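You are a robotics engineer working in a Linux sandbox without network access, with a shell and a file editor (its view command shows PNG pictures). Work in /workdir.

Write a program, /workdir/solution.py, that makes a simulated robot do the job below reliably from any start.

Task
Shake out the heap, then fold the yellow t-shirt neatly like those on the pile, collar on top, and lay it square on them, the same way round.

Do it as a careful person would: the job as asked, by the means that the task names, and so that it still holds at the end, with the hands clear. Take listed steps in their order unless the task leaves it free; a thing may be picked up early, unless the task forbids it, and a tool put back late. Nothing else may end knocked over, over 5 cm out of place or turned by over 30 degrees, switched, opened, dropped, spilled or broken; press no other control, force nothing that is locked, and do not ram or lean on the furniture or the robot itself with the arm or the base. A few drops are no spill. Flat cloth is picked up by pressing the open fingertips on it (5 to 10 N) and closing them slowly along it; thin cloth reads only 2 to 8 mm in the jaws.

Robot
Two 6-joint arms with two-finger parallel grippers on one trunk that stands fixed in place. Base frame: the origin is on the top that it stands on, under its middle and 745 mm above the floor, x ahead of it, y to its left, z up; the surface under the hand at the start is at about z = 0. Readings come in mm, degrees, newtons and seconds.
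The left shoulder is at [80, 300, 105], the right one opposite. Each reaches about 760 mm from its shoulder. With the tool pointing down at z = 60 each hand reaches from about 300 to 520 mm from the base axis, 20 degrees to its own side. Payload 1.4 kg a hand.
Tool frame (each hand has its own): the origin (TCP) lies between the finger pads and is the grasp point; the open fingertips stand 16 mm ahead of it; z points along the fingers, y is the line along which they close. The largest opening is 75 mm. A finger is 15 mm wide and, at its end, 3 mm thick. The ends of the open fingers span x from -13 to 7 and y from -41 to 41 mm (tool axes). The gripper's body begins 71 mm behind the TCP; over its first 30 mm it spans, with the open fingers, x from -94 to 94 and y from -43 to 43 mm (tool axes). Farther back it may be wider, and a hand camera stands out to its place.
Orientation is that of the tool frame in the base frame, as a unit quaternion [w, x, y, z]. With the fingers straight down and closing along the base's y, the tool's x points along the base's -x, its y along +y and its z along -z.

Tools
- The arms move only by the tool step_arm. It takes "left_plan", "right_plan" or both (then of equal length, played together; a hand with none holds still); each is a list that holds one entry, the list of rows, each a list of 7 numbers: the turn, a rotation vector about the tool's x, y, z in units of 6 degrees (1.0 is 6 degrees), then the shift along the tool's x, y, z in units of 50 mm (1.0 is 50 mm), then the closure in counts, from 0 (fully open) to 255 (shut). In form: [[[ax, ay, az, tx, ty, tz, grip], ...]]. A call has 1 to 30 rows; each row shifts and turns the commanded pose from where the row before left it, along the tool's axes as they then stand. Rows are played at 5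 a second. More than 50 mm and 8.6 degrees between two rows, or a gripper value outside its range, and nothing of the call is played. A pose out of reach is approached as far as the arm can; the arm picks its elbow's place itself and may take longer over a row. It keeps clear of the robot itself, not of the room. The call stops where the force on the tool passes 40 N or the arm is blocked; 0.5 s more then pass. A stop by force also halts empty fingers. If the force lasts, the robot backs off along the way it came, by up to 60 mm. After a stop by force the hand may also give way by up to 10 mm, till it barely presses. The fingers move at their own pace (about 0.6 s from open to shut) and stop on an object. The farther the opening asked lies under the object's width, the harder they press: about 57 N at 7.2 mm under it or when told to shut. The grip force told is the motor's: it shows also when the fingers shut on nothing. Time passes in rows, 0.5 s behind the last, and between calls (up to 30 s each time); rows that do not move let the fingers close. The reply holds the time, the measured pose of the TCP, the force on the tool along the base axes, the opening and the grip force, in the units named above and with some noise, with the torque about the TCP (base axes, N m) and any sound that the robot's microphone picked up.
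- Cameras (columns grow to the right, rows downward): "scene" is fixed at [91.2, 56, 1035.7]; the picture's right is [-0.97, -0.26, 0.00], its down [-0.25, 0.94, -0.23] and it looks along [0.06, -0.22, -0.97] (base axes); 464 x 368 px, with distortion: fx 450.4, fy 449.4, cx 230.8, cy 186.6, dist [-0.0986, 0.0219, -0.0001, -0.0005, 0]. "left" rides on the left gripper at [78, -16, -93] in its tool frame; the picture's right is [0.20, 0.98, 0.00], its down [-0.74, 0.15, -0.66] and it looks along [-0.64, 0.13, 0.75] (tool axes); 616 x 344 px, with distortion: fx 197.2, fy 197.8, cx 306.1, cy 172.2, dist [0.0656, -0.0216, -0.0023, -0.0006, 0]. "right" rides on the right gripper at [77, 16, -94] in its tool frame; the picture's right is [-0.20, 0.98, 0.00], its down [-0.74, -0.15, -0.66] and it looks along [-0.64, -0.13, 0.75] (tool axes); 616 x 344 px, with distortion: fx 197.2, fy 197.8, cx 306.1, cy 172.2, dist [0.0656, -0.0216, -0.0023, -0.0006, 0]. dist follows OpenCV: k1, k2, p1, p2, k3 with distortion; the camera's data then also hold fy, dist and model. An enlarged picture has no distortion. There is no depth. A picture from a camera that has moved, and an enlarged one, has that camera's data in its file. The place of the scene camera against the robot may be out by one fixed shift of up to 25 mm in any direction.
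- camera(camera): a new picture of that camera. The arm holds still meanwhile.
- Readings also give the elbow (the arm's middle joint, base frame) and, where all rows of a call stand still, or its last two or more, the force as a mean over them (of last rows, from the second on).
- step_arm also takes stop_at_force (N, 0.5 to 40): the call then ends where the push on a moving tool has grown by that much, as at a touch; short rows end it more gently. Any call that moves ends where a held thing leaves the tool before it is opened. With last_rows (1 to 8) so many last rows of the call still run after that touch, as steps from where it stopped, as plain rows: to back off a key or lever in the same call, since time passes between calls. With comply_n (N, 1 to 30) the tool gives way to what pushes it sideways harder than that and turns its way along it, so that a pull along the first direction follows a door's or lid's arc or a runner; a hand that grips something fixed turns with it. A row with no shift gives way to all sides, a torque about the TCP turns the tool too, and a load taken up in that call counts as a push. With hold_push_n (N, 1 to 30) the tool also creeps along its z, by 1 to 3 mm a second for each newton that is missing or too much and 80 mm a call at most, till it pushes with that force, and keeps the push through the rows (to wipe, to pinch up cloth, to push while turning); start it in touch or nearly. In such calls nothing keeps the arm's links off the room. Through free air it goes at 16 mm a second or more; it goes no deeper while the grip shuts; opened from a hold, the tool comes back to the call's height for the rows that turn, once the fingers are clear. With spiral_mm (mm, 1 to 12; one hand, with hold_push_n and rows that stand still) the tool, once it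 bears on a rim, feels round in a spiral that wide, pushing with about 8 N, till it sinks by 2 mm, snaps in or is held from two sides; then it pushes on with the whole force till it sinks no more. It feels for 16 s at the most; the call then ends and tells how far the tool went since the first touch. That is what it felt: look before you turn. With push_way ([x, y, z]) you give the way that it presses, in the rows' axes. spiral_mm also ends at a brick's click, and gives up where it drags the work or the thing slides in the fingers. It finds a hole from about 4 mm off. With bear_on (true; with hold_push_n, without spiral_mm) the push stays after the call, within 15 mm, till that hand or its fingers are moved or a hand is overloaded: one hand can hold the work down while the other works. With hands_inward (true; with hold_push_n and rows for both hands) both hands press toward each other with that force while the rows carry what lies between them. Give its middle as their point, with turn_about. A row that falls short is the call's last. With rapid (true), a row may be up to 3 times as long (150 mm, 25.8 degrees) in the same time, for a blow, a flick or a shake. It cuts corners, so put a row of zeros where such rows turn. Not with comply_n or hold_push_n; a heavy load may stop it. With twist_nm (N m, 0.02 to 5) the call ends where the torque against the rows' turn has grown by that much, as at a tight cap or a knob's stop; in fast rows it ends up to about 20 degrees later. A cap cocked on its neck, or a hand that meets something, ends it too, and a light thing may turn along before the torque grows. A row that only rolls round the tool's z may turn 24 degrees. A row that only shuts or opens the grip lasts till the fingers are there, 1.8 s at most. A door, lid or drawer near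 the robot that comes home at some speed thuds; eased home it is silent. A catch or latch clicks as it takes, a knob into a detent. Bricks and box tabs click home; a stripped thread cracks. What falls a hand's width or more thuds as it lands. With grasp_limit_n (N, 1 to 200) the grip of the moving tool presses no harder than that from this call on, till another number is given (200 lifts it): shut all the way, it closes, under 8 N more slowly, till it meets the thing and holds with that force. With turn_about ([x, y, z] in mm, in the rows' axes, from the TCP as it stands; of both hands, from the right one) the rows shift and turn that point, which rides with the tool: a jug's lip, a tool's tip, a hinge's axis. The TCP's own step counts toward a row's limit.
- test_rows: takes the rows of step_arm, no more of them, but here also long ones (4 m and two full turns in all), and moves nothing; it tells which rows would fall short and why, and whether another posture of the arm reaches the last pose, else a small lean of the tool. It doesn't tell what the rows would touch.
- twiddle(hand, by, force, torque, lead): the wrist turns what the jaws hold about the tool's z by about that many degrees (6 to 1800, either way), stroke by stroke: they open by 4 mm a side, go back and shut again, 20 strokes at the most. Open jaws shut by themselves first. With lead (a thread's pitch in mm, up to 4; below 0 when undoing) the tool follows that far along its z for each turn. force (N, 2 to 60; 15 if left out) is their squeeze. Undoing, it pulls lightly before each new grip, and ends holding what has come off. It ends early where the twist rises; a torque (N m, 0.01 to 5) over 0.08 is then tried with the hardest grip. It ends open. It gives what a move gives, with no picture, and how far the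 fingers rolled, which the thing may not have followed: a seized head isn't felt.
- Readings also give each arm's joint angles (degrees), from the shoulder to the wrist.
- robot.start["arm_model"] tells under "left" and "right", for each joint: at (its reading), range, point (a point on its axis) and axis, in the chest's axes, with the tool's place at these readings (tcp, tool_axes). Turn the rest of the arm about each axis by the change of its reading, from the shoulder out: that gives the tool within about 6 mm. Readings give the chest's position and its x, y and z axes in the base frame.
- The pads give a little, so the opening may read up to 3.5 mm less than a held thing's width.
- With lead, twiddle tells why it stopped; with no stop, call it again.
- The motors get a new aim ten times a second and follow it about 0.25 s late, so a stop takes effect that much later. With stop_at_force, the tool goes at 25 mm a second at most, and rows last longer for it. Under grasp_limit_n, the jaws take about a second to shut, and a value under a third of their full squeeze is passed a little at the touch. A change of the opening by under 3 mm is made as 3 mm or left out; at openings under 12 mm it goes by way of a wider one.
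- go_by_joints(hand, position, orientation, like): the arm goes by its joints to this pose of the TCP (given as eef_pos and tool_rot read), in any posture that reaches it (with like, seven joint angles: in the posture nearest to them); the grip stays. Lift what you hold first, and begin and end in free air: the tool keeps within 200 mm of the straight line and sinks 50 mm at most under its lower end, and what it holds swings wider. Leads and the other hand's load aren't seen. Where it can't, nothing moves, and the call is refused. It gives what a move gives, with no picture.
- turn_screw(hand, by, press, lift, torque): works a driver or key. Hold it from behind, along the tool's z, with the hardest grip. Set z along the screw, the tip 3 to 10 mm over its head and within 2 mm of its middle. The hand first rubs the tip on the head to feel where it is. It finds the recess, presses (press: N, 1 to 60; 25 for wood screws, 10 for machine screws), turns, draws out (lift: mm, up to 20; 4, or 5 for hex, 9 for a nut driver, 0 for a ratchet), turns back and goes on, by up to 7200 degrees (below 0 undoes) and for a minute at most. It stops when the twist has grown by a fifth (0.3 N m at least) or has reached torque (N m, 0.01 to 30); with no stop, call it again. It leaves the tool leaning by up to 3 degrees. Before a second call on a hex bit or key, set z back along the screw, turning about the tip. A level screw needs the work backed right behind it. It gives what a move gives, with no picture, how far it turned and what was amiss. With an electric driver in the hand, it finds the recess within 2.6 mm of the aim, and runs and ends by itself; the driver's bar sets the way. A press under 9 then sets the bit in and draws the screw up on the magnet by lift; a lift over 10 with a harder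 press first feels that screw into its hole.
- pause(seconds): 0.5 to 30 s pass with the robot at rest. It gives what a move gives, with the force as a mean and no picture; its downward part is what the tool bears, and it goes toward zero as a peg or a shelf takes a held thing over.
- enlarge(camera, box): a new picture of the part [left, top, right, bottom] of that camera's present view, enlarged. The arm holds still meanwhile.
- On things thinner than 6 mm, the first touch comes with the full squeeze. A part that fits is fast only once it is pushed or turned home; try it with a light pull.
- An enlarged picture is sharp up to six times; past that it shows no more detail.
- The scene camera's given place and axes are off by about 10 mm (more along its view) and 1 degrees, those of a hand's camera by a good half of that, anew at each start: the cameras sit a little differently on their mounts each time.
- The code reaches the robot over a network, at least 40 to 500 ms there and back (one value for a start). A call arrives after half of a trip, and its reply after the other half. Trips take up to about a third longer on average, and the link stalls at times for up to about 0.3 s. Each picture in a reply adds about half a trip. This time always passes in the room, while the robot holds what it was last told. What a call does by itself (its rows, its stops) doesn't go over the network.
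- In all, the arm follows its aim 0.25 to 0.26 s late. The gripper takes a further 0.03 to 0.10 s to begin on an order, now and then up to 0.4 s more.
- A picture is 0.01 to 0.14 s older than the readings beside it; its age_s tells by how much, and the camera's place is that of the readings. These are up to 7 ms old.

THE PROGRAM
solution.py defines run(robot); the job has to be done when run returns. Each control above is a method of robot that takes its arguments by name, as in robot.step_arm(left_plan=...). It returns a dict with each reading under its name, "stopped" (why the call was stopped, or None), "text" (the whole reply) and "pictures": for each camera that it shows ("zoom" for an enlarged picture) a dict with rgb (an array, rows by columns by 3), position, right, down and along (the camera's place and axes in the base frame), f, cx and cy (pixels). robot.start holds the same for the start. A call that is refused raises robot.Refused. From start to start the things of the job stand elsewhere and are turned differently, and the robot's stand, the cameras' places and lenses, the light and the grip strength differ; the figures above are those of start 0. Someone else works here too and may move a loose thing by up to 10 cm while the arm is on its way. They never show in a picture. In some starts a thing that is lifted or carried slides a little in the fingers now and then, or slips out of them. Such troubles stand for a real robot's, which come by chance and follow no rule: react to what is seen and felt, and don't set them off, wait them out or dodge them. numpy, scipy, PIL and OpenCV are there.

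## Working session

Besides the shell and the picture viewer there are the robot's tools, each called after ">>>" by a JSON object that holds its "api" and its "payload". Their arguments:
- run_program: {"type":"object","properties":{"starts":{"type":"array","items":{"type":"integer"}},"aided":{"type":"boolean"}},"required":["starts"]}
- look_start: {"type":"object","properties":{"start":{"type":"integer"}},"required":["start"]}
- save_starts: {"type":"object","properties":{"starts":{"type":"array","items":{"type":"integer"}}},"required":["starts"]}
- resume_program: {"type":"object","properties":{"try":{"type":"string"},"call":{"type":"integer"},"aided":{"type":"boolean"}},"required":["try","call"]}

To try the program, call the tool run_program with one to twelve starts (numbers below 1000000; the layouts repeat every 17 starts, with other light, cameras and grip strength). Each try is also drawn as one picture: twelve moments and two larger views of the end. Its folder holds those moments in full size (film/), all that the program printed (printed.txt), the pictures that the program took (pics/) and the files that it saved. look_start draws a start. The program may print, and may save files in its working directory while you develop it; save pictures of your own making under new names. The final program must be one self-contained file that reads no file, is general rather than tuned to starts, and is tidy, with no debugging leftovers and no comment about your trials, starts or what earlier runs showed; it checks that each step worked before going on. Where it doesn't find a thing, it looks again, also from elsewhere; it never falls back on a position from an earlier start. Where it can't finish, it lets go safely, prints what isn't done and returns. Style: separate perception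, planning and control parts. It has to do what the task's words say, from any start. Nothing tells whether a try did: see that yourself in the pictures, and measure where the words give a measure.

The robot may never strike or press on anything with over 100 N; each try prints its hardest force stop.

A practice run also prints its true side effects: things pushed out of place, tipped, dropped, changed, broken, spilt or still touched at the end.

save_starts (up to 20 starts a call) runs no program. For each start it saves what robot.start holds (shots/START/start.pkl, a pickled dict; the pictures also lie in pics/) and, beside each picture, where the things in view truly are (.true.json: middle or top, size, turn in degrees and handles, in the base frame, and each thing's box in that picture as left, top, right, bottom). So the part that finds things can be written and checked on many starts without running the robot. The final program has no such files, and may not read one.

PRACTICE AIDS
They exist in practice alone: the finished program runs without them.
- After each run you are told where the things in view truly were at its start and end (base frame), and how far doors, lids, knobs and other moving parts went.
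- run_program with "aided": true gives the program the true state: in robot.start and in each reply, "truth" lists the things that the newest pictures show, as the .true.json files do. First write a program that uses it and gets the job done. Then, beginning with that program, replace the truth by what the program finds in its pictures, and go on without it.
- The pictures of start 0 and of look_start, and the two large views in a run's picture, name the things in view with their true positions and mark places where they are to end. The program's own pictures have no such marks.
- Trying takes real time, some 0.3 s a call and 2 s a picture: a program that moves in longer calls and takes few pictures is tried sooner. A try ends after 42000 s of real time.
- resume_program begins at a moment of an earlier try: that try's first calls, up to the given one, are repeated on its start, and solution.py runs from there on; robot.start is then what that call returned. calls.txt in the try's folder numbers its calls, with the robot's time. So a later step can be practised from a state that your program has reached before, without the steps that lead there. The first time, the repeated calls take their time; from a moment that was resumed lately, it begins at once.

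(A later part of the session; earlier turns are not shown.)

```bash
cd /workdir; sed -n 331,640p src/i_plans.py
```

```text
        cell.last_cost = cost  # DEV
        if paths:
            yield grips, closed, paths, courses


# =============================================================================
# Planning: holding the shirt up and laying it out
# =============================================================================

HANG_TOPS = ((565.0, 455.0), (600.0, 428.0))
LAY_SHIFTS = ((0, 0), (15, 0), (15, 15), (30, 15), (50, 25), (80, 35))


class Lay(NamedTuple):
    """How cloth that hangs `length` from the hands is laid out; y and slant count towards the pile's side."""
    length: float
    x: float
    y: float
    stroke: float
    slant: float = 0.0
    shakes: int = 0
    sweep: float = 50.0
    pace: float = 55.0
    widest: float = 0.0


BY_CUFFS = Lay(280, 220, 20, stroke=120, shakes=2, pace=70, widest=490)
BY_HEM = Lay(400, 175, 0, stroke=170, slant=5.0)
BY_FLANK = Lay(330, 200, 10, stroke=170)
BY_FOLD_LINE = Lay(222, 243, -12, stroke=150, slant=-3.0, sweep=180)
BY_FOLD = Lay(200, 248, -10, stroke=170, slant=-3.0, sweep=190)


def holding(hand, xy, z, spin, under_shelf):
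    """A pose for holding cloth: the higher and farther out it is, the more the tool leans."""
    heading, radius = bearing(xy - foot(hand)), np.linalg.norm(xy - foot(hand))
    lean = np.interp(z, [0, 140, 330, 460], [np.interp(radius, [160, 280, 520, 650], [-12, 16, 16, 45]), 45, 85, 100])
    if under_shelf:
        heading = np.interp(z, [200, 400], [heading, SIDE[hand] * np.interp(xy[1] * SIDE[hand], [-50, 120], [-15, 20])])
    roll = np.interp(z, [100, 350], [100, 70 if under_shelf else 103])
    return on_tips([*xy, z, heading + np.clip(spin - heading, -roll, roll), *(lean * direction(heading))])


class Hang:
    """Both hands holding the cloth, their fingertips `span` apart; `top` is the x and z to which they raise it."""

    def __init__(self, cell, span, spins, top):
        self.cell, self.span, self.spins, self.top = cell, span, spins, top

    def pair(self, middle, z, turn=0.0):
        return {hand: holding(hand, middle + side * self.span / 2 * direction(90 + turn), z, self.spins[hand] + turn,
                              side != self.cell.open_side) for hand, side in SIDE.items()}

    def aside(self, widest=0.0):
        """The y of the hands' middle that keeps them from under the shelf."""
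        return self.cell.open_side * max(widest / 2 - 118, self.span / 2 - 110)

    def aloft(self, x, z, widest=0.0):
        return self.pair([x, self.aside(widest)], z)

    def laying(self, now, lay):
        """Paths that shake the cloth, lower its edge to the table, and lay it out by drawing the hands back."""
        side, (far, high) = self.cell.open_side, self.top
        shakes = [self.aloft(far + 10, z) for z in (high - 85, high + 5) * lay.shakes]
        for shaking, (more, inward) in itertools.product((shakes, []) if shakes else ([],), LAY_SHIFTS):
            x, stages = lay.x + more, []
            for ahead, z in ((620, np.clip(lay.length + 35, 400, high)), (620, lay.length + 14), (620 - lay.sweep, lay.length - 18),
                             (min(x + 200, 770 - lay.sweep - 0.85 * lay.length), 158), (x + 55, 42), (x, 4)):
                y = lay.y - inward + (ahead - x) * np.tan(np.radians(lay.slant))
                y = max(y, side * self.aside()) if z > 295 else y
                stages.append(self.pair([ahead, side * y], z, side * lay.slant))
            paths = self.cell.rows(now, sequence(*shaking, *stages), (), [120] * len(shaking) + [25, 40, 35] + [lay.pace] * 3, 24)
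            if paths:
                return paths
        raise Setback("no way to lay the shirt down")


def draping(cell, now, hands):
    """Paths that lower hanging cloth over the middle of the table; a single hand draws it out towards its own side."""
    ways = [[(x, None, z), (near, None, 40)] for near in (230, 300, 380) for x, z in ((480, 255), (410, 145))] + [[(430, None, 120)]]
    if len(hands) == 1:
        ways = [[(400, 60, top), (360, -110, top), (340, 120, 130), (340, 250, 6)] for top in (300, 220, 150)] + ways
    for way in ways:
        keys = {hand: [holding(hand, np.array([x, now[hand][1] if y is None else y * SIDE[hand]]), z, now[hand][3],
                               SIDE[hand] != cell.open_side) for x, y, z in way] for hand in hands}
        paths = cell.rows(now, keys, (), 60, 20)
        if paths:
            return paths
    raise NoWay("no way to lay the shirt down")


def lifts(cell, now, grips, widest):
    """Ways to hold the cloth up by two grips, best first, as (grips, poses at the pinch, paths, hang)."""
    between = grips["left"].point - grips["right"].point
    middle, turn = grips["left"].point - between / 2, wrap(90 - bearing(between))
    options = []
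    for found in pinches(cell, now, grips):
        ranked = []
        for cost, closed in found:
            spins = {hand: np.clip(closed[hand][3] + turn, -35 * side - 85, -35 * side + 85) for hand, side in SIDE.items()}
            ranked.append((cost + sum(((spins[hand] - closed[hand][3] - turn) / 60)**2 for hand in SIDE), closed, spins))
        options += sorted(ranked, key=lambda option: option[0])[:25:8]
    for _, closed, spins in sorted(options, key=lambda option: option[0])[:8]:
        raised = {hand: p + 55 * UP for hand, p in closed.items()}
        for top, (x, z) in itertools.product(HANG_TOPS, ((480, 255), (410, 145))):
            hang = Hang(cell, max(np.linalg.norm(between) + (-15 if widest else 10), 180), spins, top)
            places = np.linspace([*middle, 55, -turn], [x, middle[1] / 2, z, -turn / 3], 2 + int(abs(turn) / 40))[1:]
            stages = [hang.pair(place[:2], *place[2:]) for place in places]
            paths = cell.rows(closed, sequence(raised, *stages, hang.aloft(535, 330), hang.aloft(*top, widest)), (), 85, 22)
            if paths:
                yield grips, closed, paths, hang


# =============================================================================
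# Planning: poses for looking and for being seen
# =============================================================================

PILE_RADIUS = 150.0


def park_pose(hand):
    return pose([450.0, 310.0 * SIDE[hand]], 120.0, 0.0, 68.0)


def showing_pose(cell, hand, tip, lean_bearing, camera, other):
    """A pose that shows the fingertips to the camera past the gripper's body, or None."""
    heading = bearing(tip[:2] - foot(hand))
    grid = np.array([(heading + spin, heading + way, size) for spin in range(-90, 91, 30) for way in range(-160, 161, 20)
                     for size in range(30, 81, 8)])
    poses = on_tips(np.c_[np.tile(tip, (len(grid), 1)), grid[:, 0], (grid[:, 2] * direction(grid[:, 1])).T])
    sight = np.einsum("nij,i->nj", tool_axes(poses), unit(camera - tip))
    clear = np.degrees(np.arccos(-sight[:, 2])) > np.where(sight[:, 0] < -0.2, 62, 50)
    lowest = (cell.obstacle(hand, poses)[0][:, 3:8, 2] - BALL_RADII[3:8]).min(1)
    fine = clear & (lowest > tip[2] + 25) & (cell.strain(hand, poses, other) < 0.5)
    fine &= cell.strain(hand, poses - 65 * UP, other) < 0.5
    cost = grid[:, 2] / 20 + abs(grid[:, 1] - heading - lean_bearing) / 50 + abs(grid[:, 0] - heading) / 120
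    return poses[fine][cost[fine].argmin()] if fine.any() else None


def camera_angles(cell, hand, poses, points):
    """For each pose, the lines from the hand's camera to the points, and how far down and aside they lie in its view."""
    sights = points - cell.obstacle(hand, poses)[0][:, None, CAMERA_BALL]
    x, y, z = np.moveaxis(sights @ tool_axes(poses), -1, 0)
    return sights, np.degrees(np.arctan2(0.2 * SIDE[hand] * y - x, z)), np.degrees(np.arctan2(abs(y), np.hypot(x, z)))


def viewing_poses(cell, hand, point, radius, other):
    """Poses in which the hand's camera has a circle in view beyond the fingertips, the steepest view first."""
    heading = bearing(point - foot(hand))
    grid = np.reshape(np.meshgrid(range(-150, 101, 50), range(-150, 151, 50), (170, 230, 290, 350), range(-90, 91, 45),
                                  range(0, 61, 15), range(-30, 31, 15)), (6, -1)).T
    poses = np.c_[point + turned(grid[:, :2], heading), grid[:, 2], heading + grid[:, 3], turned(grid[:, 4:], heading)]
    poses = poses[cell.strain(hand, poses, other) < 0.2]
    sights, down, aside = camera_angles(cell, hand, poses, at_height(point + radius * direction(np.arange(0, 360, 45)).T, PILE_TOP))
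    beyond = np.maximum.reduce([2 * (2 - down), down - 42, aside - 44, 0 * down]).max(1)
    middle = sights.mean(1)
    return poses[np.argsort(np.hypot(*middle[:, :2].T) / -middle[:, 2] + beyond / 8)][:30:3]


def survey_poses(cell, hand, now, points, outward, count):
    """A tour of poses, as unlike as can be, from which the hand's camera looks down on a corner of the shirt's edge."""
    poses = np.random.default_rng(0).uniform([130, -220, 80, -105, -45, -45], [570, 360, 190, 105, 45, 45], (8000, 6))
    poses[:, 1] *= SIDE[hand]
    poses[:, 3] += np.degrees(np.arctan2(*(poses[:, :2] - foot(hand)).T[::-1]))
    poses = poses[cell.strain(hand, poses, cell.obstacle(OTHER[hand], now[OTHER[hand]])) == 0]
    sights, down, aside = camera_angles(cell, hand, poses, points)
    shown = (down > 2) & (down < np.where(aside > 28, 75, 35)) & (aside < 52)
    shown &= np.linalg.norm(sights, axis=-1) < -2.2 * sights[..., 2]
    worth = np.linalg.eigvalsh(np.einsum("np,pi,pj->nij", shown, outward[:, :2], outward[:, :2])) @ [1.0, 0.1]
    poses = poses[np.argsort(-worth)[:np.clip((worth > 12).sum(), 60, 300)]]
    angles = joint_angles(hand, poses[:, :3], tool_axes(poses))[0]
    apart, chosen, tour = cdist(angles, angles), [0], [0]
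    while len(chosen) < count:
        chosen.append(apart[chosen].min(0).argmax())
    while len(tour) < count:
        tour.append(min(set(chosen) - set(tour), key=apart[tour[-1]].item))
    return poses[tour]


# =============================================================================
# Planning: sliding the pile
# =============================================================================

BOARD, GYRATION = np.array([270.0, 220.0]), 115.0
STAND_OFF, PUSH_CANTS, PUSH_LENGTH, PUSH_LAG = 35.0, (21.0, 15.0, 9.0), 190.0, 8.0


def pile_places(cloth, frame, first, pile):
    """Places beside the folded shirt to which the pile could be slid, best first; it is turned to spare the hands some turning."""
    side = np.sign(pile.place(FOLDED_MIDDLE)[1] - cloth.centre[1])
    square = pile.heading - wrap(pile.heading, 180)
    handy = square + np.clip(wrap(frame.heading + 180 - square) / 4 - 4, -20, 20) + swing(frame, first)[0]
    heading = pile.heading + np.clip(handy - pile.heading, -24, 24)
    corners = FOLDED_MIDDLE + BOARD / 2 * [[1, 1], [1, -1], [-1, 1], [-1, -1]]
    for turn, ahead, room in itertools.product((0, 15, -15), (0, 30, -30), (15, 50)):
        x = 400 + 15 * direction(heading)[0] + ahead
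        breadth = abs(Frame([x, 0], heading + turn, FOLDED_MIDDLE).place(corners)[:, 1]).max()
        yield Frame([x, side * ((cloth.outline[:, 1] * side).max() + breadth + room)], heading + turn, FOLDED_MIDDLE)


def clearing(cloth, pile, side):
    """Moves to choose from that draw a shirt off the pile, which stands on that side; none if it lies clear of the board."""
    points = np.argwhere(cloth.inside[::15, ::15] > 14) * 15 + MAP_ORIGIN
    beyond = (abs(pile.local(points) - FOLDED_MIDDLE) - BOARD / 2).max(1)
    if not (beyond < 10).any():
        return []
    on_top = sorted(points[beyond < -45], key=lambda point: -side * point[1])[:24:6]
    beside = points[beyond > 45][np.argsort(beyond[beyond > 45])][:24:6]
    grips = [Grip(point, (0, side), slack=(-90, 90), z=z) for part, z in ((on_top, PILE_TOP + 6), (beside, 0.0)) for point in part]
    y = np.clip(pile.place(FOLDED_MIDDLE)[1] - side * 400, -220, 220)
    return [[fold_over(grip, np.array([340, y]), 40.0)] for grip in grips]


def slide_corner(start, goal):
    """Where the pile's middle turns on its way round the front of the arm's foot."""
    ends = [frame.place(FOLDED_MIDDLE) for frame in (start, goal)]
    outer = max(ends, key=lambda point: abs(point[1]))
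    return np.array([np.clip(290.0, outer[0], max(ends[0][0], ends[1][0])), outer[1]])


def gliding(cell, hand, tips, spins, cants):
    """Poses that take the fingertips through these points, one pose a row, in the easiest of several ways.

    Each way has its own list of spins, one for each point, and its own cant.
    """
    options = []
    for way, cant in zip(spins, cants):
        found = [cell.choices(hand, tip, spin, cants=[cant]) for tip, spin in zip(tips, way)]
        if all(len(poses) for poses, _ in found):
            options.append((sum(costs[0] for _, costs in found), np.array([poses[0, 0] for poses, _ in found])))
    if not options:
        raise NoWay("no way to slide the pile")
    keys = min(options, key=lambda option: option[0])[1]
    rows = np.r_[0, np.cumsum(spacing({hand: keys}, 15.0, 5.0) + 1e-6)]
    ticks = np.r_[0.0, 0.08, 0.16, 0.28, 0.5, np.linspace(min(1, rows[-1]), rows[-1], 1 + int(rows[-1]))]
    return resample(keys, np.interp(ticks, rows, range(len(keys))))


def dragging(cell, hand, start, goal):
    """Poses that press on the pile's middle and take it from one frame to another."""
    first, corner, last = start.place(FOLDED_MIDDLE), slide_corner(start, goal), goal.place(FOLDED_MIDDLE)
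    travel = np.r_[0, np.cumsum(np.linalg.norm(np.diff([first, corner, last], axis=0), axis=1) + 1e-6)]
    shares = np.linspace(0, 1, 2 + int(travel[-1] / 45))
    points = resample(np.array([first, corner, last]), np.interp(shares * travel[-1], travel, range(3)))
    spins = bearing(points.mean(0) - foot(hand)) + np.c_[-60:61:30] + (shares - 0.5) * wrap(goal.heading - start.heading)
    return gliding(cell, hand, at_height(points, PILE_TOP), spins, np.zeros(5))


def heading_after(heading, lever, shift):
    """The board's heading once a fingertip at that lever from its middle has pushed it by `shift`."""
    for _ in range(12):
        heading += np.degrees(turned(lever, heading + 90) @ shift / 12 / (GYRATION**2 + lever @ lever))
    return heading


def passes_foot(start, goal):
    """Whether the board keeps off the plate of the arm's foot on the straight way between two frames."""
    first, last = start.place(FOLDED_MIDDLE), goal.place(FOLDED_MIDDLE)
    corners = [(96.0, y * np.sign(last[1])) for y in (200, 300, 400)]
    frames = [Frame(first + share * (last - first), start.heading + share * wrap(goal.heading - start.heading))
              for share in np.linspace(0, 0.9, 19)]
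    room = [(abs(frame.local(corners)) - BOARD / 2).max(1).min() for frame in frames]
    return min(room) > min(22, room[0] - 2)


def waypoint(pile, home):
    """The frame to which the pile is pushed next: its home, or a place ahead of that on the way round the arm's foot.

    The board is turned so that the edge which is pushed faces about where it goes. A push sideways is aimed a little
    nearer than home, since it veers ahead, and the hands cannot push the board back from there.
    """
    here, there = pile.place(FOLDED_MIDDLE), home.place(FOLDED_MIDDLE)
    if abs(here[1]) > abs(there[1]) - 40 or passes_foot(pile, home):
        slant = wrap(bearing(there - here) - home.heading, 90)
        turn = np.sign(slant) * np.clip(abs(slant) - 12, 0, 10)
        return Frame(there - [18 * abs(unit(there - here)[1]), 0], home.heading + turn, FOLDED_MIDDLE)
    places = there + np.c_[30:260:10] * [1, 0]
    goals = [Frame(place, home.heading + np.clip(wrap(bearing(place - here) - 90 - home.heading, 180), -17, 17), FOLDED_MIDDLE)
             for place in places]
    return next((goal for goal in goals if passes_foot(pile, goal)), goals[-1])


def push_strokes(pile, target):
    """Pushes on the board's edge towards a frame, best first, as the fingertips' points and headings, and the frame reached."""
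    way = pile.local(target.place(FOLDED_MIDDLE)) - FOLDED_MIDDLE
    nearest = 90 * round(bearing(way) / 90)
    for side, slant in itertools.product((nearest, nearest + 90 * np.sign(bearing(way) - nearest)), (25, 10)):
        inward, course = direction(side), direction(np.clip(bearing(way), side - slant, side + slant))
        length = way @ course / max(np.ceil(way @ course / PUSH_LENGTH), 1)
        if unit(way) @ course < 0.65:
            continue
        middle, turn = pile.place(FOLDED_MIDDLE + length * course), np.clip(wrap(target.heading - pile.heading), -length / 9, length / 9)
        goal, edge = Frame(middle, pile.heading + turn, FOLDED_MIDDLE), abs(BOARD @ direction(side + 90)) / 2 - 32
        contacts = FOLDED_MIDDLE - inward * BOARD / 2 + np.c_[-edge:edge:5] * direction(side + 90)
        ends = [heading_after(pile.heading, contact - FOLDED_MIDDLE, goal.place(contact) - pile.place(contact)) for contact in contacts]
        errors = abs(np.array(ends) - goal.heading)
        for k in np.argsort(errors)[:(errors < errors.min() + 14).sum():3]:
            end = Frame(middle, ends[k], FOLDED_MIDDLE)
            stroke = np.linspace(pile.place(contacts[k]), end.place(contacts[k] + PUSH_LAG * inward), 4)
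            yield (np.vstack([pile.place(contacts[k] - STAND_OFF * inward), stroke]),
                   side + np.r_[pile.heading, np.linspace(pile.heading, end.heading, 4)], end)


def pushes(cell, hands, strokes):
    """The pushes that a hand can make with its fingertips ahead of its body, as (hand, poses, direction, frame reached)."""
    for (points, headings, end), cant, hand in itertools.product(strokes, PUSH_CANTS, hands):
        arm = bearing(points.mean(0) - foot(hand))
        spins = [headings - headings[2] + arm + wrap(headings[2] + quarter - arm) for quarter in (-90, 90)]
        with contextlib.suppress(NoWay):
            yield hand, gliding(cell, hand, at_height(points, 0.0), spins, (cant, -cant)), direction(headings[-1]), end
```

```bash
cd /workdir; cat src/h_moves.py; cat src/t1exp.py
```

```text
from f_station import *
# =============================================================================
# Control: handling the cloth and the pile
# =============================================================================

PILE_PRESS, TABLE_PRESS, STUCK, SKIM = 25.0, 7.0, 14.0, 2.5


def stiffness(hand, point):
    """How many newtons the fingertips press for each mm that they are aimed below the table."""
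    return np.interp(np.linalg.norm(point[:2] - foot(hand)), [170, 260, 350, 450, 560], [4.5, 2.8, 2.4, 1.8, 1.0])


class Handler:
    """Pinches cloth, and hangs, lays and carries it; slides the pile."""

    def __init__(self, station):
        self.station, self.arms, self.cell = station, station.arms, station.cell
        self.alarmed = False

    def press(self, poses, force, opening=None):
        """Sets the fingertips down at these poses, pressing with about that force."""
        arms, stiff = self.arms, {hand: stiffness(hand, p) for hand, p in poses.items()}
        paths = {hand: np.vstack([arms.now[hand], (arms.now[hand] + p) / 2, p + np.c_[[14, 5, 2 - force / stiff[hand]]] * UP])
                 for hand, p in poses.items()}
        for _ in range(4):
            with contextlib.suppress(Bumped):
                arms.play(paths, opening)
            amiss = {hand: force - arms.force(hand)[2] for hand in poses}
            paths = {hand: arms.now[hand] - np.c_[[0, min(0.8 * lack / stiff[hand], 6)]] * UP
                     for hand, lack in amiss.items() if not -5 < lack < 3.5}
            if not paths:
                return

    def hover(self, poses, opening, height=135.0):
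        """Brings the hands over these poses."""
        self.arms.follow(approach(self.cell, self.arms.now, poses, height), opening)

    def lag(self, hand, grip):
        """How far the fingertips trail their aim in the direction of the grip's sweep, as a shift that would make up for it."""
        aim = self.arms.now[hand]
        inward = -grip.sense(aim[3]) * direction(aim[3] + 90)
        return (tips_of(aim) - tips_of(self.arms.measured(hand)))[:2] @ inward, np.r_[inward, np.zeros(4)]

    def shut(self, grips, paths, opening):
        """Shuts the fingers along the paths; where the sweeping one sticks to the table, it is eased until it slides."""
        arms, scoops = self.arms, [hand for hand in paths if grips[hand].sweep]
        paths = {hand: path - path[0] + arms.now[hand] for hand, path in paths.items()}
        before = {hand: self.lag(hand, grips[hand])[0] for hand in scoops}
        arms.play({hand: path[:3] for hand, path in paths.items()}, {hand: opening[hand] * CLOSING[1:3, 0] for hand in paths})
        for _ in range(3):
            easing = {}
            for hand in scoops:
                lag, inward = self.lag(hand, grips[hand])
                short = lag - before[hand] - (arms.now[hand] - paths[hand][2]) @ inward
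                self.station.robot.note('mid', hand, round(before[hand], 1), round(lag, 1), 'short', round(short, 1), arms.force(hand), arms.gap(hand))  # DEV
                if short > STUCK:
                    rise = 0.35 * max(arms.force(hand)[2], 6) / stiffness(hand, arms.now[hand])
                    easing[hand] = arms.now[hand] + np.c_[[0, 0.7, 1]] * rise * UP + np.c_[[0, 0, 0.4]] * short * inward
            if not easing:
                break
            arms.play(easing)
        fade = np.linspace(1, [0, 0, 0.5, 0, 0, 0], len(CLOSING) - 2)
        arms.play({hand: path[2:] + fade * (arms.now[hand] - path[2]) for hand, path in paths.items()},
                  {hand: opening[hand] * CLOSING[3:, 0] for hand in paths})

    def pinch(self, grips, closed):
        """Closes the fingers along the table; a hand that gets too few layers tries once more, farther in."""
        arms, hands = self.arms, list(grips)
        paths = {hand: grip.closing(closed[hand]) for hand, grip in grips.items()}
        opening = {hand: grip.width(closed[hand]) for hand, grip in grips.items()}
        middle = np.mean([grip.point for grip in grips.values()], 0)
        for force in (11.0, 13.0):
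            landing = {hand: paths[hand][0] for hand in hands}
            if force > 11:
                arms.grip({hand: max(arms.gap(hand), 12.0) for hand in hands})
                self.station.rise(hands, 25.0)
                self.hover(landing, opening, 0.0)
            self.press(landing, force)
            with contextlib.suppress(Bumped):
                self.shut(grips, {hand: paths[hand] for hand in hands}, opening)
            for hand in hands:
                grip, lag = grips[hand], self.lag(hand, grips[hand])[0]
                self.station.robot.note('pinched', hand, type(grip).__name__, round(grip.opening), 'lag', round(lag, 1), 'gap', arms.gap(hand), tips_of(arms.measured(hand)) - np.r_[grip.point, 0])  # DEV
                inward = 4 * unit(middle - grip.point) - 5 * grip.outward
                more_dip = np.clip((12 - lag) / 4, -2.5, 2.5) * (grip.dip > 0)
                paths[hand] = grip.closing(closed[hand] + np.r_[inward, np.zeros(4)], more_dip)
                opening[hand] += 12.0
            hands = [hand for hand in hands if not arms.holds(hand) or arms.gap(hand) < grips[hand].gap]
            if not hands:
                return
        if any(not arms.holds(hand) or arms.gap(hand) < 0.6 * grips[hand].gap for hand in hands):
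            with contextlib.suppress(Slipped):
                self.station.rise(grips, 14.0)
            self.let_go({hand: grip.outward for hand, grip in grips.items()}, gently=True)
            raise Missed("the fingers did not catch the cloth")

    def take(self, ways, cloth):
        """Makes the pinch of the first of these ways that the hands can get to, and gives that way."""
        for way in ways:
            grips, closed = way[:2]
            try:
                self.hover({hand: grip.closing(closed[hand])[0] for hand, grip in grips.items()},
                           {hand: grip.width(closed[hand]) for hand, grip in grips.items()})
            except NoWay:
                continue
            self.alarmed = not self.alarmed and cloth.has_left(self.station.scene())
            if self.alarmed:
                raise Missed("the shirt has been moved")
            self.station.robot.note('take', closed, {h: p[-1] for h, p in way[2].items()})  # DEV
            self.pinch(grips, closed)
            self.station.robot.probe('pinched', closed)  # DEV
            return way
        raise NoWay("the hands cannot get to the cloth")

    def let_go(self, ways, gently=False):
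        """Opens the fingers so that only the one on the given side moves, strokes the cloth down that way, and lifts them.

        Done `gently`, the stroke is shorter and climbs, so that it does not push what lies underneath.
        """
        arms = self.arms
        slipped = [arms.gap(hand) for hand in ways]  # DEV
        self.station.robot.probe('held', ways, True)  # DEV
        openings, opened, paths = releasing(self.cell, arms.now, ways, gently)
        widths = {hand: max(opening, 30) + arms.gap(hand) for hand, opening in openings.items()}
        with contextlib.suppress(Bumped):
            arms.play(opened, {hand: width * np.array([0.45, 0.77, 1.0]) for hand, width in widths.items()})
            self.station.robot.note('opened', list(openings.values()), slipped)  # DEV
            self.station.robot.probe('opened', ways)  # DEV
            if paths:
                return arms.play(paths)
        arms.grip(widths)
        self.station.rise(ways)

    def put_down(self):
        """Lowers what the hands may still hold, and lets go of it."""
        arms = self.arms
        hands = list(filter(arms.holds, SIDE))
        if not hands:
            return
        if max(arms.now[hand][2] for hand in hands) > 150:
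            with contextlib.suppress(NoWay):
                self.station.park([hand for hand in SIDE if hand not in hands])
            with contextlib.suppress(NoWay, Slipped):
                arms.play(draping(self.cell, arms.now, hands))
        with contextlib.suppress(Slipped):
            self.station.rise(hands, min(PILE_TOP + 50 - min(arms.now[hand][2] for hand in hands), -1.0))
        arms.grip({hand: 40.0 for hand in hands})
        self.station.rise(hands)

    def carry(self, options, cloth, pace=45.0, gently=False):
        """Makes the first set of simultaneous moves that can be made; if the cloth slips, it is taken back to where it lay."""
        grips, _, paths, courses = self.take((way for moves in options for way in carries(self.cell, self.arms.now, moves, pace)), cloth)
        better = {hand: corrected(path, grips[hand], courses[hand], tips_of(self.arms.measured(hand))[:2]) for hand, path in paths.items()}
        for share in (1.0, 0.5):
            blend = {hand: path + share * (better[hand] - path) for hand, path in paths.items()}
            if self.cell.worst_strain(self.arms.now, blend) < 1.2:
                self.station.robot.note('corrected', share, {h: (better[h] - p)[-1, :2] for h, p in paths.items()})  # DEV
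                paths = blend
                break
        try:
            if self.station.robot.stage == '5' and V.get('peek'):  # DEV
                z = next(iter(paths.values()))[:, 2]; high = np.flatnonzero(z > z.max() - 14); at = 0  # DEV
                for k, cut in enumerate((high[0], high[-1], np.flatnonzero(z > 150)[-1])):  # DEV
                    if cut > at: self.arms.play({h: p[at:cut + 1] for h, p in paths.items()}); at = cut  # DEV
                    self.station.robot.probe(f'way{k}', paths, True)  # DEV
                paths = {h: p[at:] for h, p in paths.items()}  # DEV
            self.arms.play(paths)
        except (Slipped, Bumped) as trouble:
            with contextlib.suppress(Slipped, Bumped):
                self.arms.play(self.arms.way_back)
            self.let_go({hand: grip.outward for hand, grip in grips.items()}, gently=True)
            raise Missed(trouble)
        self.let_go({hand: unit(course[-1, :2] - course[-2, :2]) for hand, course in courses.items()}, gently)

    def slack_span(self):
        """A little less than the distance between the hands' fingertips."""
        left, right = (tips_of(self.arms.measured(hand)) for hand in SIDE)
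        return np.linalg.norm(left - right) - 12

    def stretch(self, hang, widest):
        """Draws the raised hands apart until the cloth is taut."""
        hang.span = widest
        with contextlib.suppress(NoWay):
            self.arms.move(sequence(hang.aloft(*hang.top)), pace=10, stop_at_force=7)
        hang.span = self.slack_span()

    def shake_out(self, pairs, cloth, lay):
        """Holds the cloth up by the first pair of grips that can be made, shakes it and lays it out."""
        ways = (way for grips in pairs for way in lifts(self.cell, self.arms.now, grips, lay.widest))
        _, _, paths, hang = self.take(ways, cloth)
        try:
            try:
                self.arms.play(paths)
            except Bumped:
                self.station.robot.note('Bumped aloft', self.arms.now)  # DEV
                hang.span = self.slack_span()
            if lay.widest:
                self.stretch(hang, lay.widest)
            self.station.robot.note('span', hang.span)  # DEV
            self.arms.play(hang.laying(self.arms.now, lay))
        except Setback as trouble:
            self.put_down()
            raise Slipped(trouble)
        self.let_go({hand: direction(lay.stroke * side) for hand, side in SIDE.items()})

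    def drag(self, hand, path):
        """Presses the open fingers on the pile and takes it along the path, making up for the arm's give; tells where it got to."""
        arms, path = self.arms, path + 8 * UP
        self.hover({hand: path[0]}, {hand: OPEN}, 190.0)
        with contextlib.suppress(Bumped):
            arms.play({hand: np.linspace(arms.now[hand], path[0], 4)})
            self.station.robot.note('over pile', tips_of(arms.measured(hand)), arms.force(hand))  # DEV
            arms.play({hand: np.tile(path[0], (8, 1))}, hold_push_n=PILE_PRESS / 2)
            self.station.robot.note('on pile', tips_of(arms.measured(hand)), arms.force(hand))  # DEV
            arms.play({hand: np.vstack([np.tile(path[0], (7, 1)), path])}, hold_push_n=PILE_PRESS)
            for _ in range(2):
                lag = path[-1, :2] - arms.measured(hand)[:2]
                if np.linalg.norm(lag) > 10:
                    self.push_by(hand, lag)
            self.push_by(hand, arms.measured(hand)[:2] - arms.now[hand][:2])
        reached = tips_of(arms.measured(hand))[:2]
        self.station.rise([hand], 65.0)
        arms.settle(hand)
        return reached

    def push_by(self, hand, shift):
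        shares = np.linspace(0, 1, 2 + int(np.linalg.norm(shift) / 15))[:, None]
        self.arms.play({hand: self.arms.now[hand] + shares * np.r_[shift, np.zeros(4)]}, hold_push_n=PILE_PRESS)

    def skim(self, hand, path):
        """Takes fingertips that press on the table along the path just above it: higher where they rub, else ever lower."""
        arms = self.arms
        touch = tips_of(arms.measured(hand))[2]
        level, lowest = min(touch, 2.0) + SKIM, min(touch, -2.0) + SKIM
        rise = level + 1 - tips_of(arms.now[hand])[2]
        marks = [0, *range(6, len(path) - 2, 3), len(path) - 1]
        for first, last in zip(marks, marks[1:]):
            part = path[first:last + 1] - path[first] + arms.now[hand]
            arms.play({hand: part + np.minimum(np.arange(len(part)), 1)[:, None] * rise * UP})
            height, rub = tips_of(arms.measured(hand))[2], arms.force(hand)[2]
            self.station.robot.note('part', round(level, 1), tips_of(arms.measured(hand)), arms.force(hand))  # DEV
            if rub > TABLE_PRESS:
                level = np.clip(height + 1, level, touch + 2 * SKIM)
            elif rub < 2:
                level = max(min(level, height) - 0.7, lowest)
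            rise = np.clip(0.8 * (level - height), -3, 3) + 0.15 * (rub - 2) * (rub > TABLE_PRESS)

    def push(self, options):
        """Makes the first of these pushes that a hand can get to, and takes it back before it rises; gives the frame reached."""
        arms = self.arms
        for hand, path, way, end in itertools.islice(options, 8):
            try:
                self.hover({hand: path[0] + 70 * UP}, {hand: SHUT}, 190.0)
            except NoWay:
                continue
            self.press({hand: path[0]}, TABLE_PRESS)
            self.station.robot.note('down', tips_of(arms.measured(hand)), arms.force(hand))  # DEV
            with contextlib.suppress(Bumped):
                self.skim(hand, path)
            self.station.robot.note('pushed', tips_of(arms.measured(hand)), tips_of(path[-1]), arms.measured(hand)[3:], path[-1, 3:], arms.force(hand))  # DEV
            self.station.robot.probe('pushed', [hand])  # DEV
            arms.play({hand: arms.now[hand] + np.c_[[0, 15, 35, 45]] * np.r_[-way, 0.4, 0, 0, 0]})
            self.station.rise([hand], 100.0)
            arms.settle(hand)
            return end
        raise NoWay("no way to push the pile")
"""T1 experiments from a resumed moment"""
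import sys; sys.path.insert(0,'/workdir/tmp')
import i_plans, j_job, h_moves, lm
from resume import *
E={}
def frame_of(line,shape):
    a,b=shape-shape.mean(0),line-line.mean(0); ang=np.degrees(np.arctan2((a[:,0]*b[:,1]-a[:,1]*b[:,0]).sum(),(a*b).sum())); return Frame(line.mean(0),ang,shape.mean(0))
def state(run,call):
    d=f'/workdir/runs/{run}'; M=[m for m in stream(d+'/maps.pkl') if int(m[0][4:7])<=call]; last=lambda n:[m for m in M if m[0][8:-4]==n][-1]
    h=last('half'); return Cloth([lm.load(d+'/'+h[0])]),frame_of(h[2][1],FOLDED),frame_of(last('pile')[2][1],PILED)
def stacking(cloth, frame, first, pile, hold):
    span, *slacks = hold
    middle = flanks(cloth, frame, CROSS_FOLD + 25).mean()
    places = first * (span / 2 * np.array([1, -1]) + E.get('bias',-3 if crosswise(frame) else 3))
    fold = frame.local([cloth.edge(frame.place([CROSS_FOLD, middle + v]), frame.way([-1, 0])) for v in places])[:, 0].mean()
    held = fold + PACKET.depth
    drop, end = LENGTH - held, held + (CROSS_FOLD - fold) / 2 - 7
    skew, drift = E.get('swing',swing(frame, first))
    aim = Frame(pile.place([end, -drift]), pile.heading - skew)
    turn = wrap(aim.heading + 180 - frame.heading)
    top = PILE_TOP + drop + HEADWAY
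    lift = [(*frame.place([held + ahead, middle]), z or top, 0) for ahead, z in E.get('lift',((8, 35), (55, 125), (80, 0)))]
    lay = [(*aim.place([ahead, 0]), PILE_TOP + z, turn)
           for ahead, z in E.get('lay',lambda drop:((drop + 30, drop + HEADWAY), (drop + 26, drop - 38), (0.63 * drop, 0.52 * drop), (50, 50), (0, 18)))(drop)]
    course = np.vstack([lift, np.linspace(lift[-1], lay[0], 5)[1:-1], lay])
    pull = np.array(E.get('taut',(0,TAUT)),float); pull=np.r_[pull,np.full(len(course)-len(pull),pull[-1])]
    spreads = 1 + pull / span
    aside = np.pad(spreads * direction(frame.heading + course[:, 3] + 90), ((0, 2), (0, 0))).T
    return [(end_grip(frame, frame.place([fold, middle + v]), PACKET, slack), course + v * aside) for v, slack in zip(places, slacks)]
def where(robot,J,tag):
    robot.camera(camera='scene'); y=robot.shirt(); c=np.array(y['own_corners']+[y['neck']]); t={h:tips_of(J.arms.measured(h)) for h in SIDE}
    mid=(t['left']+t['right'])/2; a=unit((t['left']-t['right'])[:2]); R=np.array([[a[1],-a[0],0],[*a,0],[0,0,1]])
    print(tag,'tips z',mid[2].round(),'span',np.linalg.norm(t['left']-t['right']).round(),'apart',np.linalg.norm(c[0]-c[1]).round(),'h i A B N',((c-mid)@R.T).round().astype(int).tolist())
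def experiment(robot,run,call,side,**kw):
    E.clear(); E.update(kw); robot=Log(robot); print(kw)
    try:
        J=revive(robot,run,call,side); J.cloth,J.frame,J.pile=state(run,call); J.shape,J.fit,J.first_side=FOLDED,.9,kw.get('first',-1.0); J.home=J.pile; J.cell.pile=J.pile
        for h in SIDE: J.arms.opening[h]=J.arms.gap(h)
        j_job.stacking=stacking
        if 'holds' in E: j_job.HOLDS=E['holds']
        play=J.arms.play
        def played(paths,*a,**k):
            P=next(iter(paths.values()))
            if len(paths)==2 and all(map(J.arms.holds,SIDE)) and P[:,2].max()>200 and P[0,2]<40:
                paths=E.get('warp',lambda J,p:p)(J,paths); P=next(iter(paths.values()))
                print('gaps',[J.arms.gap(h) for h in SIDE],'rows',len(P)-1); robot.note('path',np.hstack([paths[h] for h in SIDE]).round())
                where(robot,J,'pinched'); at=0
                for cut in E.get('peek',()):
                    play({h:p[at:cut+1] for h,p in paths.items()}); at=cut; where(robot,J,f'row {cut}')
                    if E.get('pics'):
                        for h in SIDE: cv2.imwrite(f'row{cut:02d}_{h}.jpg',robot.camera(camera=h)['pictures'][h]['rgb'][...,::-1])
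                paths={h:p[at:] for h,p in paths.items()}
            return play(paths,*a,**k)
        J.arms.play=played
        moves=J.way_onto(J.pile); print('span',np.linalg.norm(moves[0][0].point-moves[1][0].point).round())
        J.handler.carry([moves],J.cloth,E.get('pace',45.0)); J.top=(yellow,PACKET_TOP)
        def look(name):
            top=J.see_top(J.pile.place(FOLDED_MIDDLE)); robot.show(name,top.rgb,[],[top.outline,J.pile.place(PILED)])
            y=robot.shirt(); c=np.array(y['own_corners']+[y['neck']]); L=J.pile.local(c[:,:2]).round().astype(int)
            print(name,'margins',margins(top,J.pile),'apart',L[0,1]-L[1,1],'h i A B N',L.tolist(),robot.things()); return top
        top=look('top')
        if 'after' in E: E['after'](J,top,look)
    except Exception: print(traceback.format_exc())
```

```bash
cd /workdir; cat src/a_head.py src/g_shirt.py src/f_station.py
```

```text
"""Shake out a heaped t-shirt, fold it, and lay it on the pile of folded shirts.

Lengths are in mm and angles in degrees, in the robot's base frame.
"""
import contextlib
import itertools
import re
from typing import NamedTuple

import cv2
import numpy as np
from scipy import ndimage
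from scipy.optimize import least_squares
from scipy.spatial.distance import cdist
from scipy.spatial.transform import Rotation

SIDE = {"left": 1.0, "right": -1.0}
OTHER = {"left": "right", "right": "left"}
V = {}  # DEV


class Setback(Exception):
    """A step did not have the effect that it should have had."""


class NoWay(Setback):
    """A step was not begun, because the arms cannot make it."""


class Missed(Setback):
    """The fingers came up empty, and the cloth lies as before."""


class Slipped(Setback):
    """Cloth has left the fingers that held it."""


class Untidy(Setback):
    """The cloth has not taken the shape that a fold should give it."""


class Bumped(Setback):
    """A move was stopped by force."""


def unit(v):
    v = np.asarray(v, float)
    return v / max(np.linalg.norm(v), 1e-9)


def direction(angle):
    return np.array([np.cos(np.radians(angle)), np.sin(np.radians(angle))])


def bearing(v):
    return float(np.degrees(np.arctan2(v[1], v[0])))


def wrap(angle, period=360.0):
    return (angle + period / 2) % period - period / 2


def turned(points, angle):
    c, s = direction(angle)
    return np.asarray(points, float) @ np.array([[c, s], [-s, c]])
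from b_sight import *
# =============================================================================
# Perception: the shirt's shape
# =============================================================================
# Points of a shirt are (u, v): u runs from the hem to the collar, v across from the middle.

LENGTH, HALF_WIDTH = 437.0, 159.0
HALF_OUTLINE = np.array([(0, HALF_WIDTH), (257, HALF_WIDTH), (255, 201), (333, 243), (392, 139), (426, 61), (LENGTH, 50),
                         (426, 28), (423, 0)])
FLOWER, CUFF, EDGE_HEIGHT = np.array([290.0, 0.0]), np.array([300.0, 240.0]), 3.0
SIDE_FOLD, HEM_FOLD, CROSS_FOLD, PILE_TOP = 85.0, 72.0, 210.0, 50.0
FOLDED_MIDDLE, FOLDED_SIZE = np.array([(CROSS_FOLD + LENGTH) / 2, 0.0]), np.array([LENGTH - CROSS_FOLD, 188.0])


class Frame:
    """A place and a heading on the table."""

    def __init__(self, point, heading, local=(0.0, 0.0)):
        self.origin, self.heading = point - turned(local, heading), float(heading)

    def place(self, points):
        return self.origin + turned(points, self.heading)

    def local(self, points):
        return turned(np.asarray(points) - self.origin, -self.heading)

    def way(self, local):
        return unit(turned(local, self.heading))


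def fold_line(u):
    """The v of a side's fold: inside the pile's edge, and more so at the hem, since the cloth spreads when it is turned over."""
    return np.interp(u, [0, 280], [HEM_FOLD, SIDE_FOLD])


def pattern(sides=(), start=0.0, end=LENGTH, line=fold_line):
    """Points round a shirt whose `sides` (1, -1) are folded in, and of which u = `start` to `end` is left."""
    mask = np.zeros((500, 460), np.uint8)
    cv2.fillPoly(mask, [(np.vstack([HALF_OUTLINE, HALF_OUTLINE[::-1] * [1, -1]]) + [10, 250]).astype(np.int32)], 1)
    mask[:, :int(start) + 10] = mask[:, int(end) + 11:] = 0
    for side in sides:
        mask[(np.arange(500)[:, None] - 250) * side > line(np.arange(460) - 10)] = 0
    return cv2.findContours(mask, cv2.RETR_EXTERNAL, cv2.CHAIN_APPROX_NONE)[0][0][::8, 0] - [10.0, 250.0]


STRIP, FOLDED = pattern((1, -1)), pattern((1, -1), CROSS_FOLD)
PILED = FOLDED_MIDDLE + 0.96 * (pattern((1, -1), CROSS_FOLD, line=lambda u: FOLDED_SIZE[1] / 2 + 0 * u) - FOLDED_MIDDLE)
SKIRT = pattern()[pattern()[:, 0] < 220]


def match(patch, points, guess, shift=80, turn=25, pivot=None):
    """The frame near `guess` that lays a pattern's points on the outline, and the share of them that lie on it."""
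    middle = points.mean(0) if pivot is None else pivot
    steps = np.arange(-shift, shift + 1, 10.0)
    places = guess.place(middle) + np.stack(np.meshgrid(steps, steps), -1).reshape(-1, 2)
    trials = []
    for heading in guess.heading + np.arange(-turn, turn + 1, 5.0):
        laid = places[:, None] + turned(points - middle, heading)
        score = np.where(lookup(patch.seen, laid), np.exp(-(lookup(patch.inside, laid) / 12)**2), 0.5).mean(1)
        trials.append((score.max(), *places[score.argmax()], heading))

    def misses(values):
        cells = Frame(values[:2], values[2], middle).place(shown) - MAP_ORIGIN
        return ndimage.map_coordinates(patch.inside, cells.T, float, order=1, mode="nearest")

    values = np.array(max(trials)[1:])
    shown = points[lookup(patch.seen, Frame(values[:2], values[2], middle).place(points))]
    if len(shown) < len(points) / 4:
        return guess, 0.0
    values = least_squares(misses, values, loss="cauchy", f_scale=6.0, x_scale=[3.0, 3.0, 1.0]).x
    return Frame(values[:2], wrap(values[2]), middle), float((abs(misses(values)) < 10).mean())


def has_seam(cloth, frame):
    """Whether a darker line runs along the edge that the frame takes for the hem."""
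    edge = np.array([cloth.edge(frame.place([0, v]), frame.way([-1, 0]), 3.0, 25.0) for v in range(-130, 131, 10)])
    points = edge[:, None, None] + turned(np.stack(np.meshgrid(range(2, 32), range(-4, 5, 2)), -1), frame.heading)
    green = cv2.GaussianBlur(cloth.rgb[..., 1].astype(np.float32), (0, 0), 0.8)
    shade = ndimage.map_coordinates(green, np.moveaxis(points - MAP_ORIGIN, -1, 0), order=1).mean(1)
    dips = np.minimum(shade[:, :-8], shade[:, 8:]) / np.maximum(shade[:, 4:-4], 1) - 1
    return np.median(ndimage.maximum_filter1d(dips, 3, axis=1), 0).max() > 0.04


def is_creased(cloth, frame):
    """Whether deep creases run over the lower half of a spread shirt, as when its two layers are shifted against each other."""
    points = frame.place(np.stack(np.meshgrid(range(10, 200), range(-145, 146)), -1)) - MAP_ORIGIN
    shade = np.log(ndimage.map_coordinates(cloth.rgb[..., 1], np.moveaxis(points, -1, 0), float, order=1) + 1)
    return (cv2.GaussianBlur(shade, (0, 0), 2.0) - cv2.GaussianBlur(shade, (0, 0), 8.0))[10:-10, 35:-10].std() > 0.039


def find_skirt(cloth, guess):
    """The frame of a shirt whose hem and lower flanks lie flat, or None."""
    found = [match(cloth, SKIRT, guess, 40, 10)]
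    found += [match(cloth, SKIRT, Frame(cloth.centre, heading, SKIRT.mean(0)), 180, 45) for heading in range(0, 360, 90)]
    found = [(frame, fit) for frame, fit in found if fit > 0.7 and lookup(cloth.inside, frame.place(SKIRT.mean(0))) > 40]
    return max(found, key=lambda one: one[1] + 0.35 * has_seam(cloth, one[0]))[0] if found else None


def without_fold(side):
    """The part of the outline that stays where it is when that side is folded in."""
    points = pattern([side])
    return points[points[:, 1] * side < fold_line(points[:, 0]) - 8]


def without_corner(points, side):
    return points[(points[:, 0] > 180) | (points[:, 1] * side < 0)]


def lies_spread(cloth, frame, side):
    """Whether the hem's corner and the sleeve on that side, and the collar on the other, lie spread out, as far as they are seen."""
    points = frame.place(np.array([(22, HALF_WIDTH - 27), (80, HALF_WIDTH - 21), (305, 190), (416, -48)]) * [1, side])
    return ((lookup(cloth.inside, points) > 0) | ~lookup(cloth.seen, points)).all()


def flat_edge(cloth, frame):
    """Points on the outline of the shirt's lower part, which lies flat, and the outward directions there."""
    outline = ndimage.gaussian_filter1d(cloth.outline, 2, axis=0, mode="wrap")
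    (u, v), chosen = frame.local(outline).T, ndimage.minimum_filter1d(lookup(cloth.seen, outline), 20, mode="wrap")
    hem, flank = (abs(u) < 15) & (abs(v) < HALF_WIDTH - 15), (abs(abs(v) - HALF_WIDTH) < 12) & (u > 15) & (u < 160)
    chosen = np.flatnonzero(chosen & (hem | flank))[::6]
    outward = turned(np.where(hem[:, None], [-1, 0], np.sign(v)[:, None] * [0, 1]), frame.heading)
    return at_height(outline[chosen], EDGE_HEIGHT), at_height(outward[chosen], 0.0)


def patch_in(view, colour, z):
    """The area and the middle of the patch of that colour, taken to lie at height z."""
    try:
        top = Cloth([TableMap([view], z)], colour)
    except Setback:
        return 0.0, None
    return top.area, top.centre


def folded_frame(top, guess=None):
    """The frame of a folded shirt that lies face up, by its outline and its print or a guess, and how well it fits."""
    if top.flower is not None:
        return match(top, PILED, Frame(top.flower, 0.0, FLOWER), 10, 180, FLOWER)
    if guess is None:
        raise Setback("the print of the folded shirt does not show")
    return match(top, PILED, Frame(top.centre, guess.heading, FOLDED_MIDDLE), 20, 30)


def margins(top, pile):
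    """By how much a shirt reaches beyond the pile's fold, first flank, collar and second flank; slivers do not count."""
    core = pile.local(np.argwhere(top.inside >= min(10, top.inside.max())) + MAP_ORIGIN)
    low, high = np.percentile(core, [0.3, 99.7], axis=0) - FOLDED_MIDDLE
    return np.r_[-low, high] + 10 - np.tile(FOLDED_SIZE / 2, 2)
from d_calib import *
from e_arms import *
from i_plans import *
# =============================================================================
# Control: looking and calibrating
# =============================================================================

GLANCES = ((380, 320, 90, 40), (360, 310, 105, 45), (380, 280, 45, 20))
SPOTS = ((385, 250, None), (370, 250, -90), (460, 240, 0), (470, 180, None), (430, 110, 80), (480, -40, -40),
         (320, -130, 30), (270, 30, -20), (380, 20, -90))


class Station:
    """The robot's senses and its basic moves."""

    def __init__(self, robot):
        self.robot = robot
        self.arms = Arms(robot)
        self.cell = self.arms.cell
        self.calibration = Calibration(View(robot.start["pictures"]["scene"]))

    def travel(self, targets, height=130.0, opening=None):
        """Brings empty hands to new poses over the top of what lies on the table."""
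        for more in (0.0, 60.0):
            legs = self.cell.route(self.arms.now, targets, height + more)
            if legs is None:
                break
            with contextlib.suppress(Bumped):
                return self.arms.follow(legs, opening)
        raise NoWay(f"no clear path for the {' and '.join(targets)} hand")

    def rise(self, hands, height=60.0):
        """Moves the hands straight up, or down if the height is below 0, as far as there is room."""
        for share in (1.0, 0.6, 0.3):
            with contextlib.suppress(NoWay):
                return self.arms.move({hand: [self.arms.now[hand] + share * height * UP] for hand in hands}, pace=20.0)

    def park(self, hands=tuple(SIDE)):
        away = {hand: park_pose(hand) for hand in hands if abs(self.arms.now[hand] - park_pose(hand)).max() > 25}
        if away:
            self.travel(away)

    def stand_clear(self, hand):
        """Takes both hands away from the pile while it stands before this one."""
        self.travel({hand: pose([300, 480 * SIDE[hand]], 170, 40 * SIDE[hand], 20), OTHER[hand]: park_pose(OTHER[hand])}, 170)

    def withdraw(self):
        self.travel({hand: park_pose(hand) + 100 * (side == self.cell.open_side) * UP for hand, side in SIDE.items()}, 170,
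                    dict.fromkeys(SIDE, OPEN))

    def other_arm(self, hand):
        return self.cell.obstacle(OTHER[hand], self.arms.now[OTHER[hand]])

    def picture(self, camera):
        return self.robot.camera(camera=camera)["pictures"][camera]

    def scene(self):
        return self.calibration.scene_view(self.picture("scene"))

    def zoom(self, scene, middle, scale):
        half = scene.size / scale / 2
        middle = np.clip(middle, half, scene.size - half)
        box = [int(round(v)) for v in (*(middle - half), *(middle + half))]
        return self.calibration.scene_view(self.robot.enlarge(camera="scene", box=box)["pictures"]["zoom"])

    def hand_view(self, hand):
        return self.calibration.hand_view(self.picture(hand), hand, self.arms.read(hand), self.arms.gap(hand))

    def view_from_above(self, hand, point, radius=PILE_RADIUS):
        for target in viewing_poses(self.cell, hand, point, radius, self.other_arm(hand)):
            with contextlib.suppress(NoWay):
                self.travel({hand: target}, 190, {hand: SHUT})
                return self.hand_view(hand)
        raise NoWay("the hand's camera cannot get over what it should see")

    def scene_map(self, colour, z, scale=3.2):
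        """The level z, from the scene picture and enlarged tiles of the shirt of that colour."""
        scene = self.scene()
        pixels = scene.pixels(at_height(Cloth([TableMap([scene], z)], colour).outline, z))
        low, high = np.maximum(pixels.min(0) - 6, 0), np.minimum(pixels.max(0) + 6, scene.size)
        counts = np.ceil((high - low) / (scene.size / scale - 3)).astype(int)
        tiles = [self.zoom(scene, low + (high - low) * (np.array(tile) + 0.5) / counts, scale) for tile in np.ndindex(*counts)]
        return TableMap([scene, *tiles], z)

    def look(self, z=4.0):
        """The yellow shirt on the table; a hand's camera shows what the scene camera's view cuts off."""
        self.park()
        maps = [self.scene_map(yellow, z)]
        cloth = Cloth(maps)
        for _ in range(2):
            cut = cloth.outline[largest_patch(~lookup(cloth.seen, cloth.outline))]
            if len(cut) < 25:
                break
            point = cut.mean(0) + 30 * unit(cut.mean(0) - cloth.centre)
            hand = "left" if point[1] + 100 * self.cell.open_side > 0 else "right"
            with contextlib.suppress(NoWay):
                maps.append(TableMap([self.view_from_above(hand, point, 70.0)], z))
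                cloth = Cloth(maps)
                self.park()
        return cloth

    def look_at_pile(self, hand, place, colour, z):
        """The top shirt of the pile near a place; that hand's camera shows what the scene camera cannot."""
        maps, rim = [], place + PILE_RADIUS * direction(np.arange(0, 360, 30)).T
        if abs(place[1]) < 380:
            with contextlib.suppress(Setback):
                self.stand_clear(hand)
                maps.append(self.scene_map(colour, z))
        if not maps or not lookup(maps[0].seen, rim).all():
            maps.append(TableMap([self.view_from_above(hand, place)], z))
        return Cloth(maps, colour)

    def spot_pile(self):
        """Glances to both sides with the hand cameras; gives the hand on the pile's side and about where the pile is."""
        for x, y, spin, way in GLANCES:
            self.travel({hand: np.array([x, y * side, 150, spin * side, *(60 * direction(way * side))])
                         for hand, side in SIDE.items()})
            found = {hand: patch_in(View(self.picture(hand)), pink, PILE_TOP + 20) for hand in SIDE}
            self.robot.note('spotted', found)  # DEV
            hand = max(found, key=lambda hand: found[hand][0])
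            if found[hand][0] > 3000:
                way = found[hand][1] - foot(hand)
                return hand, foot(hand) + np.clip(np.linalg.norm(way), 300, 400) * unit(way)
        raise Setback("the pile is nowhere to be seen")

    def touch_table(self, hand):
        """Lowers the shut fingers until they meet the table."""
        above = self.arms.now[hand] - (tips_of(self.arms.now[hand])[2] - 34) * UP
        if self.arms.now[hand][2] > above[2] + 10:
            self.arms.move({hand: [above]}, pace=20.0, firm=[0])
        self.arms.play({hand: above - np.linspace(0, tips_of(above)[2] + 16, 12)[:, None] * UP}, stop_at_force=6)
        tcp, axes = self.arms.read(hand)
        if self.arms.reading["stopped"] and tcp[2] + FINGERTIP * axes[2, 2] < 30:
            self.calibration.add_touch(hand, (tcp, axes))

    def sight_fingertips(self, hand, scene):
        tool, tip = self.arms.read(hand), tips_of(self.arms.now[hand])
        if scene.shows(tip, 4):
            zoom = self.zoom(scene, scene.pixels(tip), 4.5)
            pixel = find_fingertips(zoom, *tool)
            if pixel is not None:
                self.calibration.add_sighting(hand, tool, zoom.rays(pixel)[0])

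    def calibrate(self, pile):
        """Shows the fingertips to the scene camera and touches the table with them, clear of shirt and pile."""
        self.park()
        scene = self.scene()
        cloth = Cloth([TableMap([scene])])
        for hand, side in SIDE.items():
            for x, y, way in SPOTS:
                spot = np.array([x, y * side])
                bare = lookup(cloth.inside, spot) < -85
                tip = np.array([*spot, (36.0 if way is None else 70.0) if bare else 150.0])
                if way is None:
                    target = on_tips(pose(spot, tip[2], bearing(spot - foot(hand)), 6.0)) if bare else None
                else:
                    target = showing_pose(self.cell, hand, tip, way * side, scene.position, self.other_arm(hand))
                if target is None:
                    continue
                balls = self.cell.obstacle(hand, target)[0]
                over = np.maximum(lookup(cloth.inside, balls) + 30, PILE_RADIUS - np.linalg.norm(balls[:, :2] - pile, axis=1))
                if bare and ((balls[:, 2] - BALL_RADII < 100) & (over + BALL_RADII > 0))[:-1].any():
                    bare, target = False, target + (150.0 - tip[2]) * UP
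                with contextlib.suppress(Setback):
                    self.travel({hand: target}, opening={hand: SHUT})
                    if way is not None:
                        self.sight_fingertips(hand, scene)
                    if bare:
                        self.touch_table(hand)
            self.park([hand])
        self.calibration.fit()
        self.arms.set_offsets(self.calibration.offsets)

    def survey(self, cloth, frame, count):
        """Betters the calibration by looking at the shirt's flat edge with the hands' cameras."""
        points, outward = flat_edge(cloth, frame)
        if len(points) < 25:
            return
        shots = {hand: [] for hand in SIDE}
        for hand in SIDE:
            for target in survey_poses(self.cell, hand, self.arms.now, points, outward, count):
                with contextlib.suppress(NoWay):
                    self.travel({hand: target}, 90, {hand: OPEN})
                    shots[hand].append((self.arms.read(hand), self.picture(hand)))
            self.park([hand])
        self.calibration.add_survey(shots, points, outward)
        self.arms.set_offsets(self.calibration.offsets)
        self.robot.keep('state', self.cell.offsets, self.calibration.values)  # DEV
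        self.robot.note('survey', [len(e) for e in self.calibration.evidence.values()], self.calibration.values * Calibration.SPREAD)  # DEV
```

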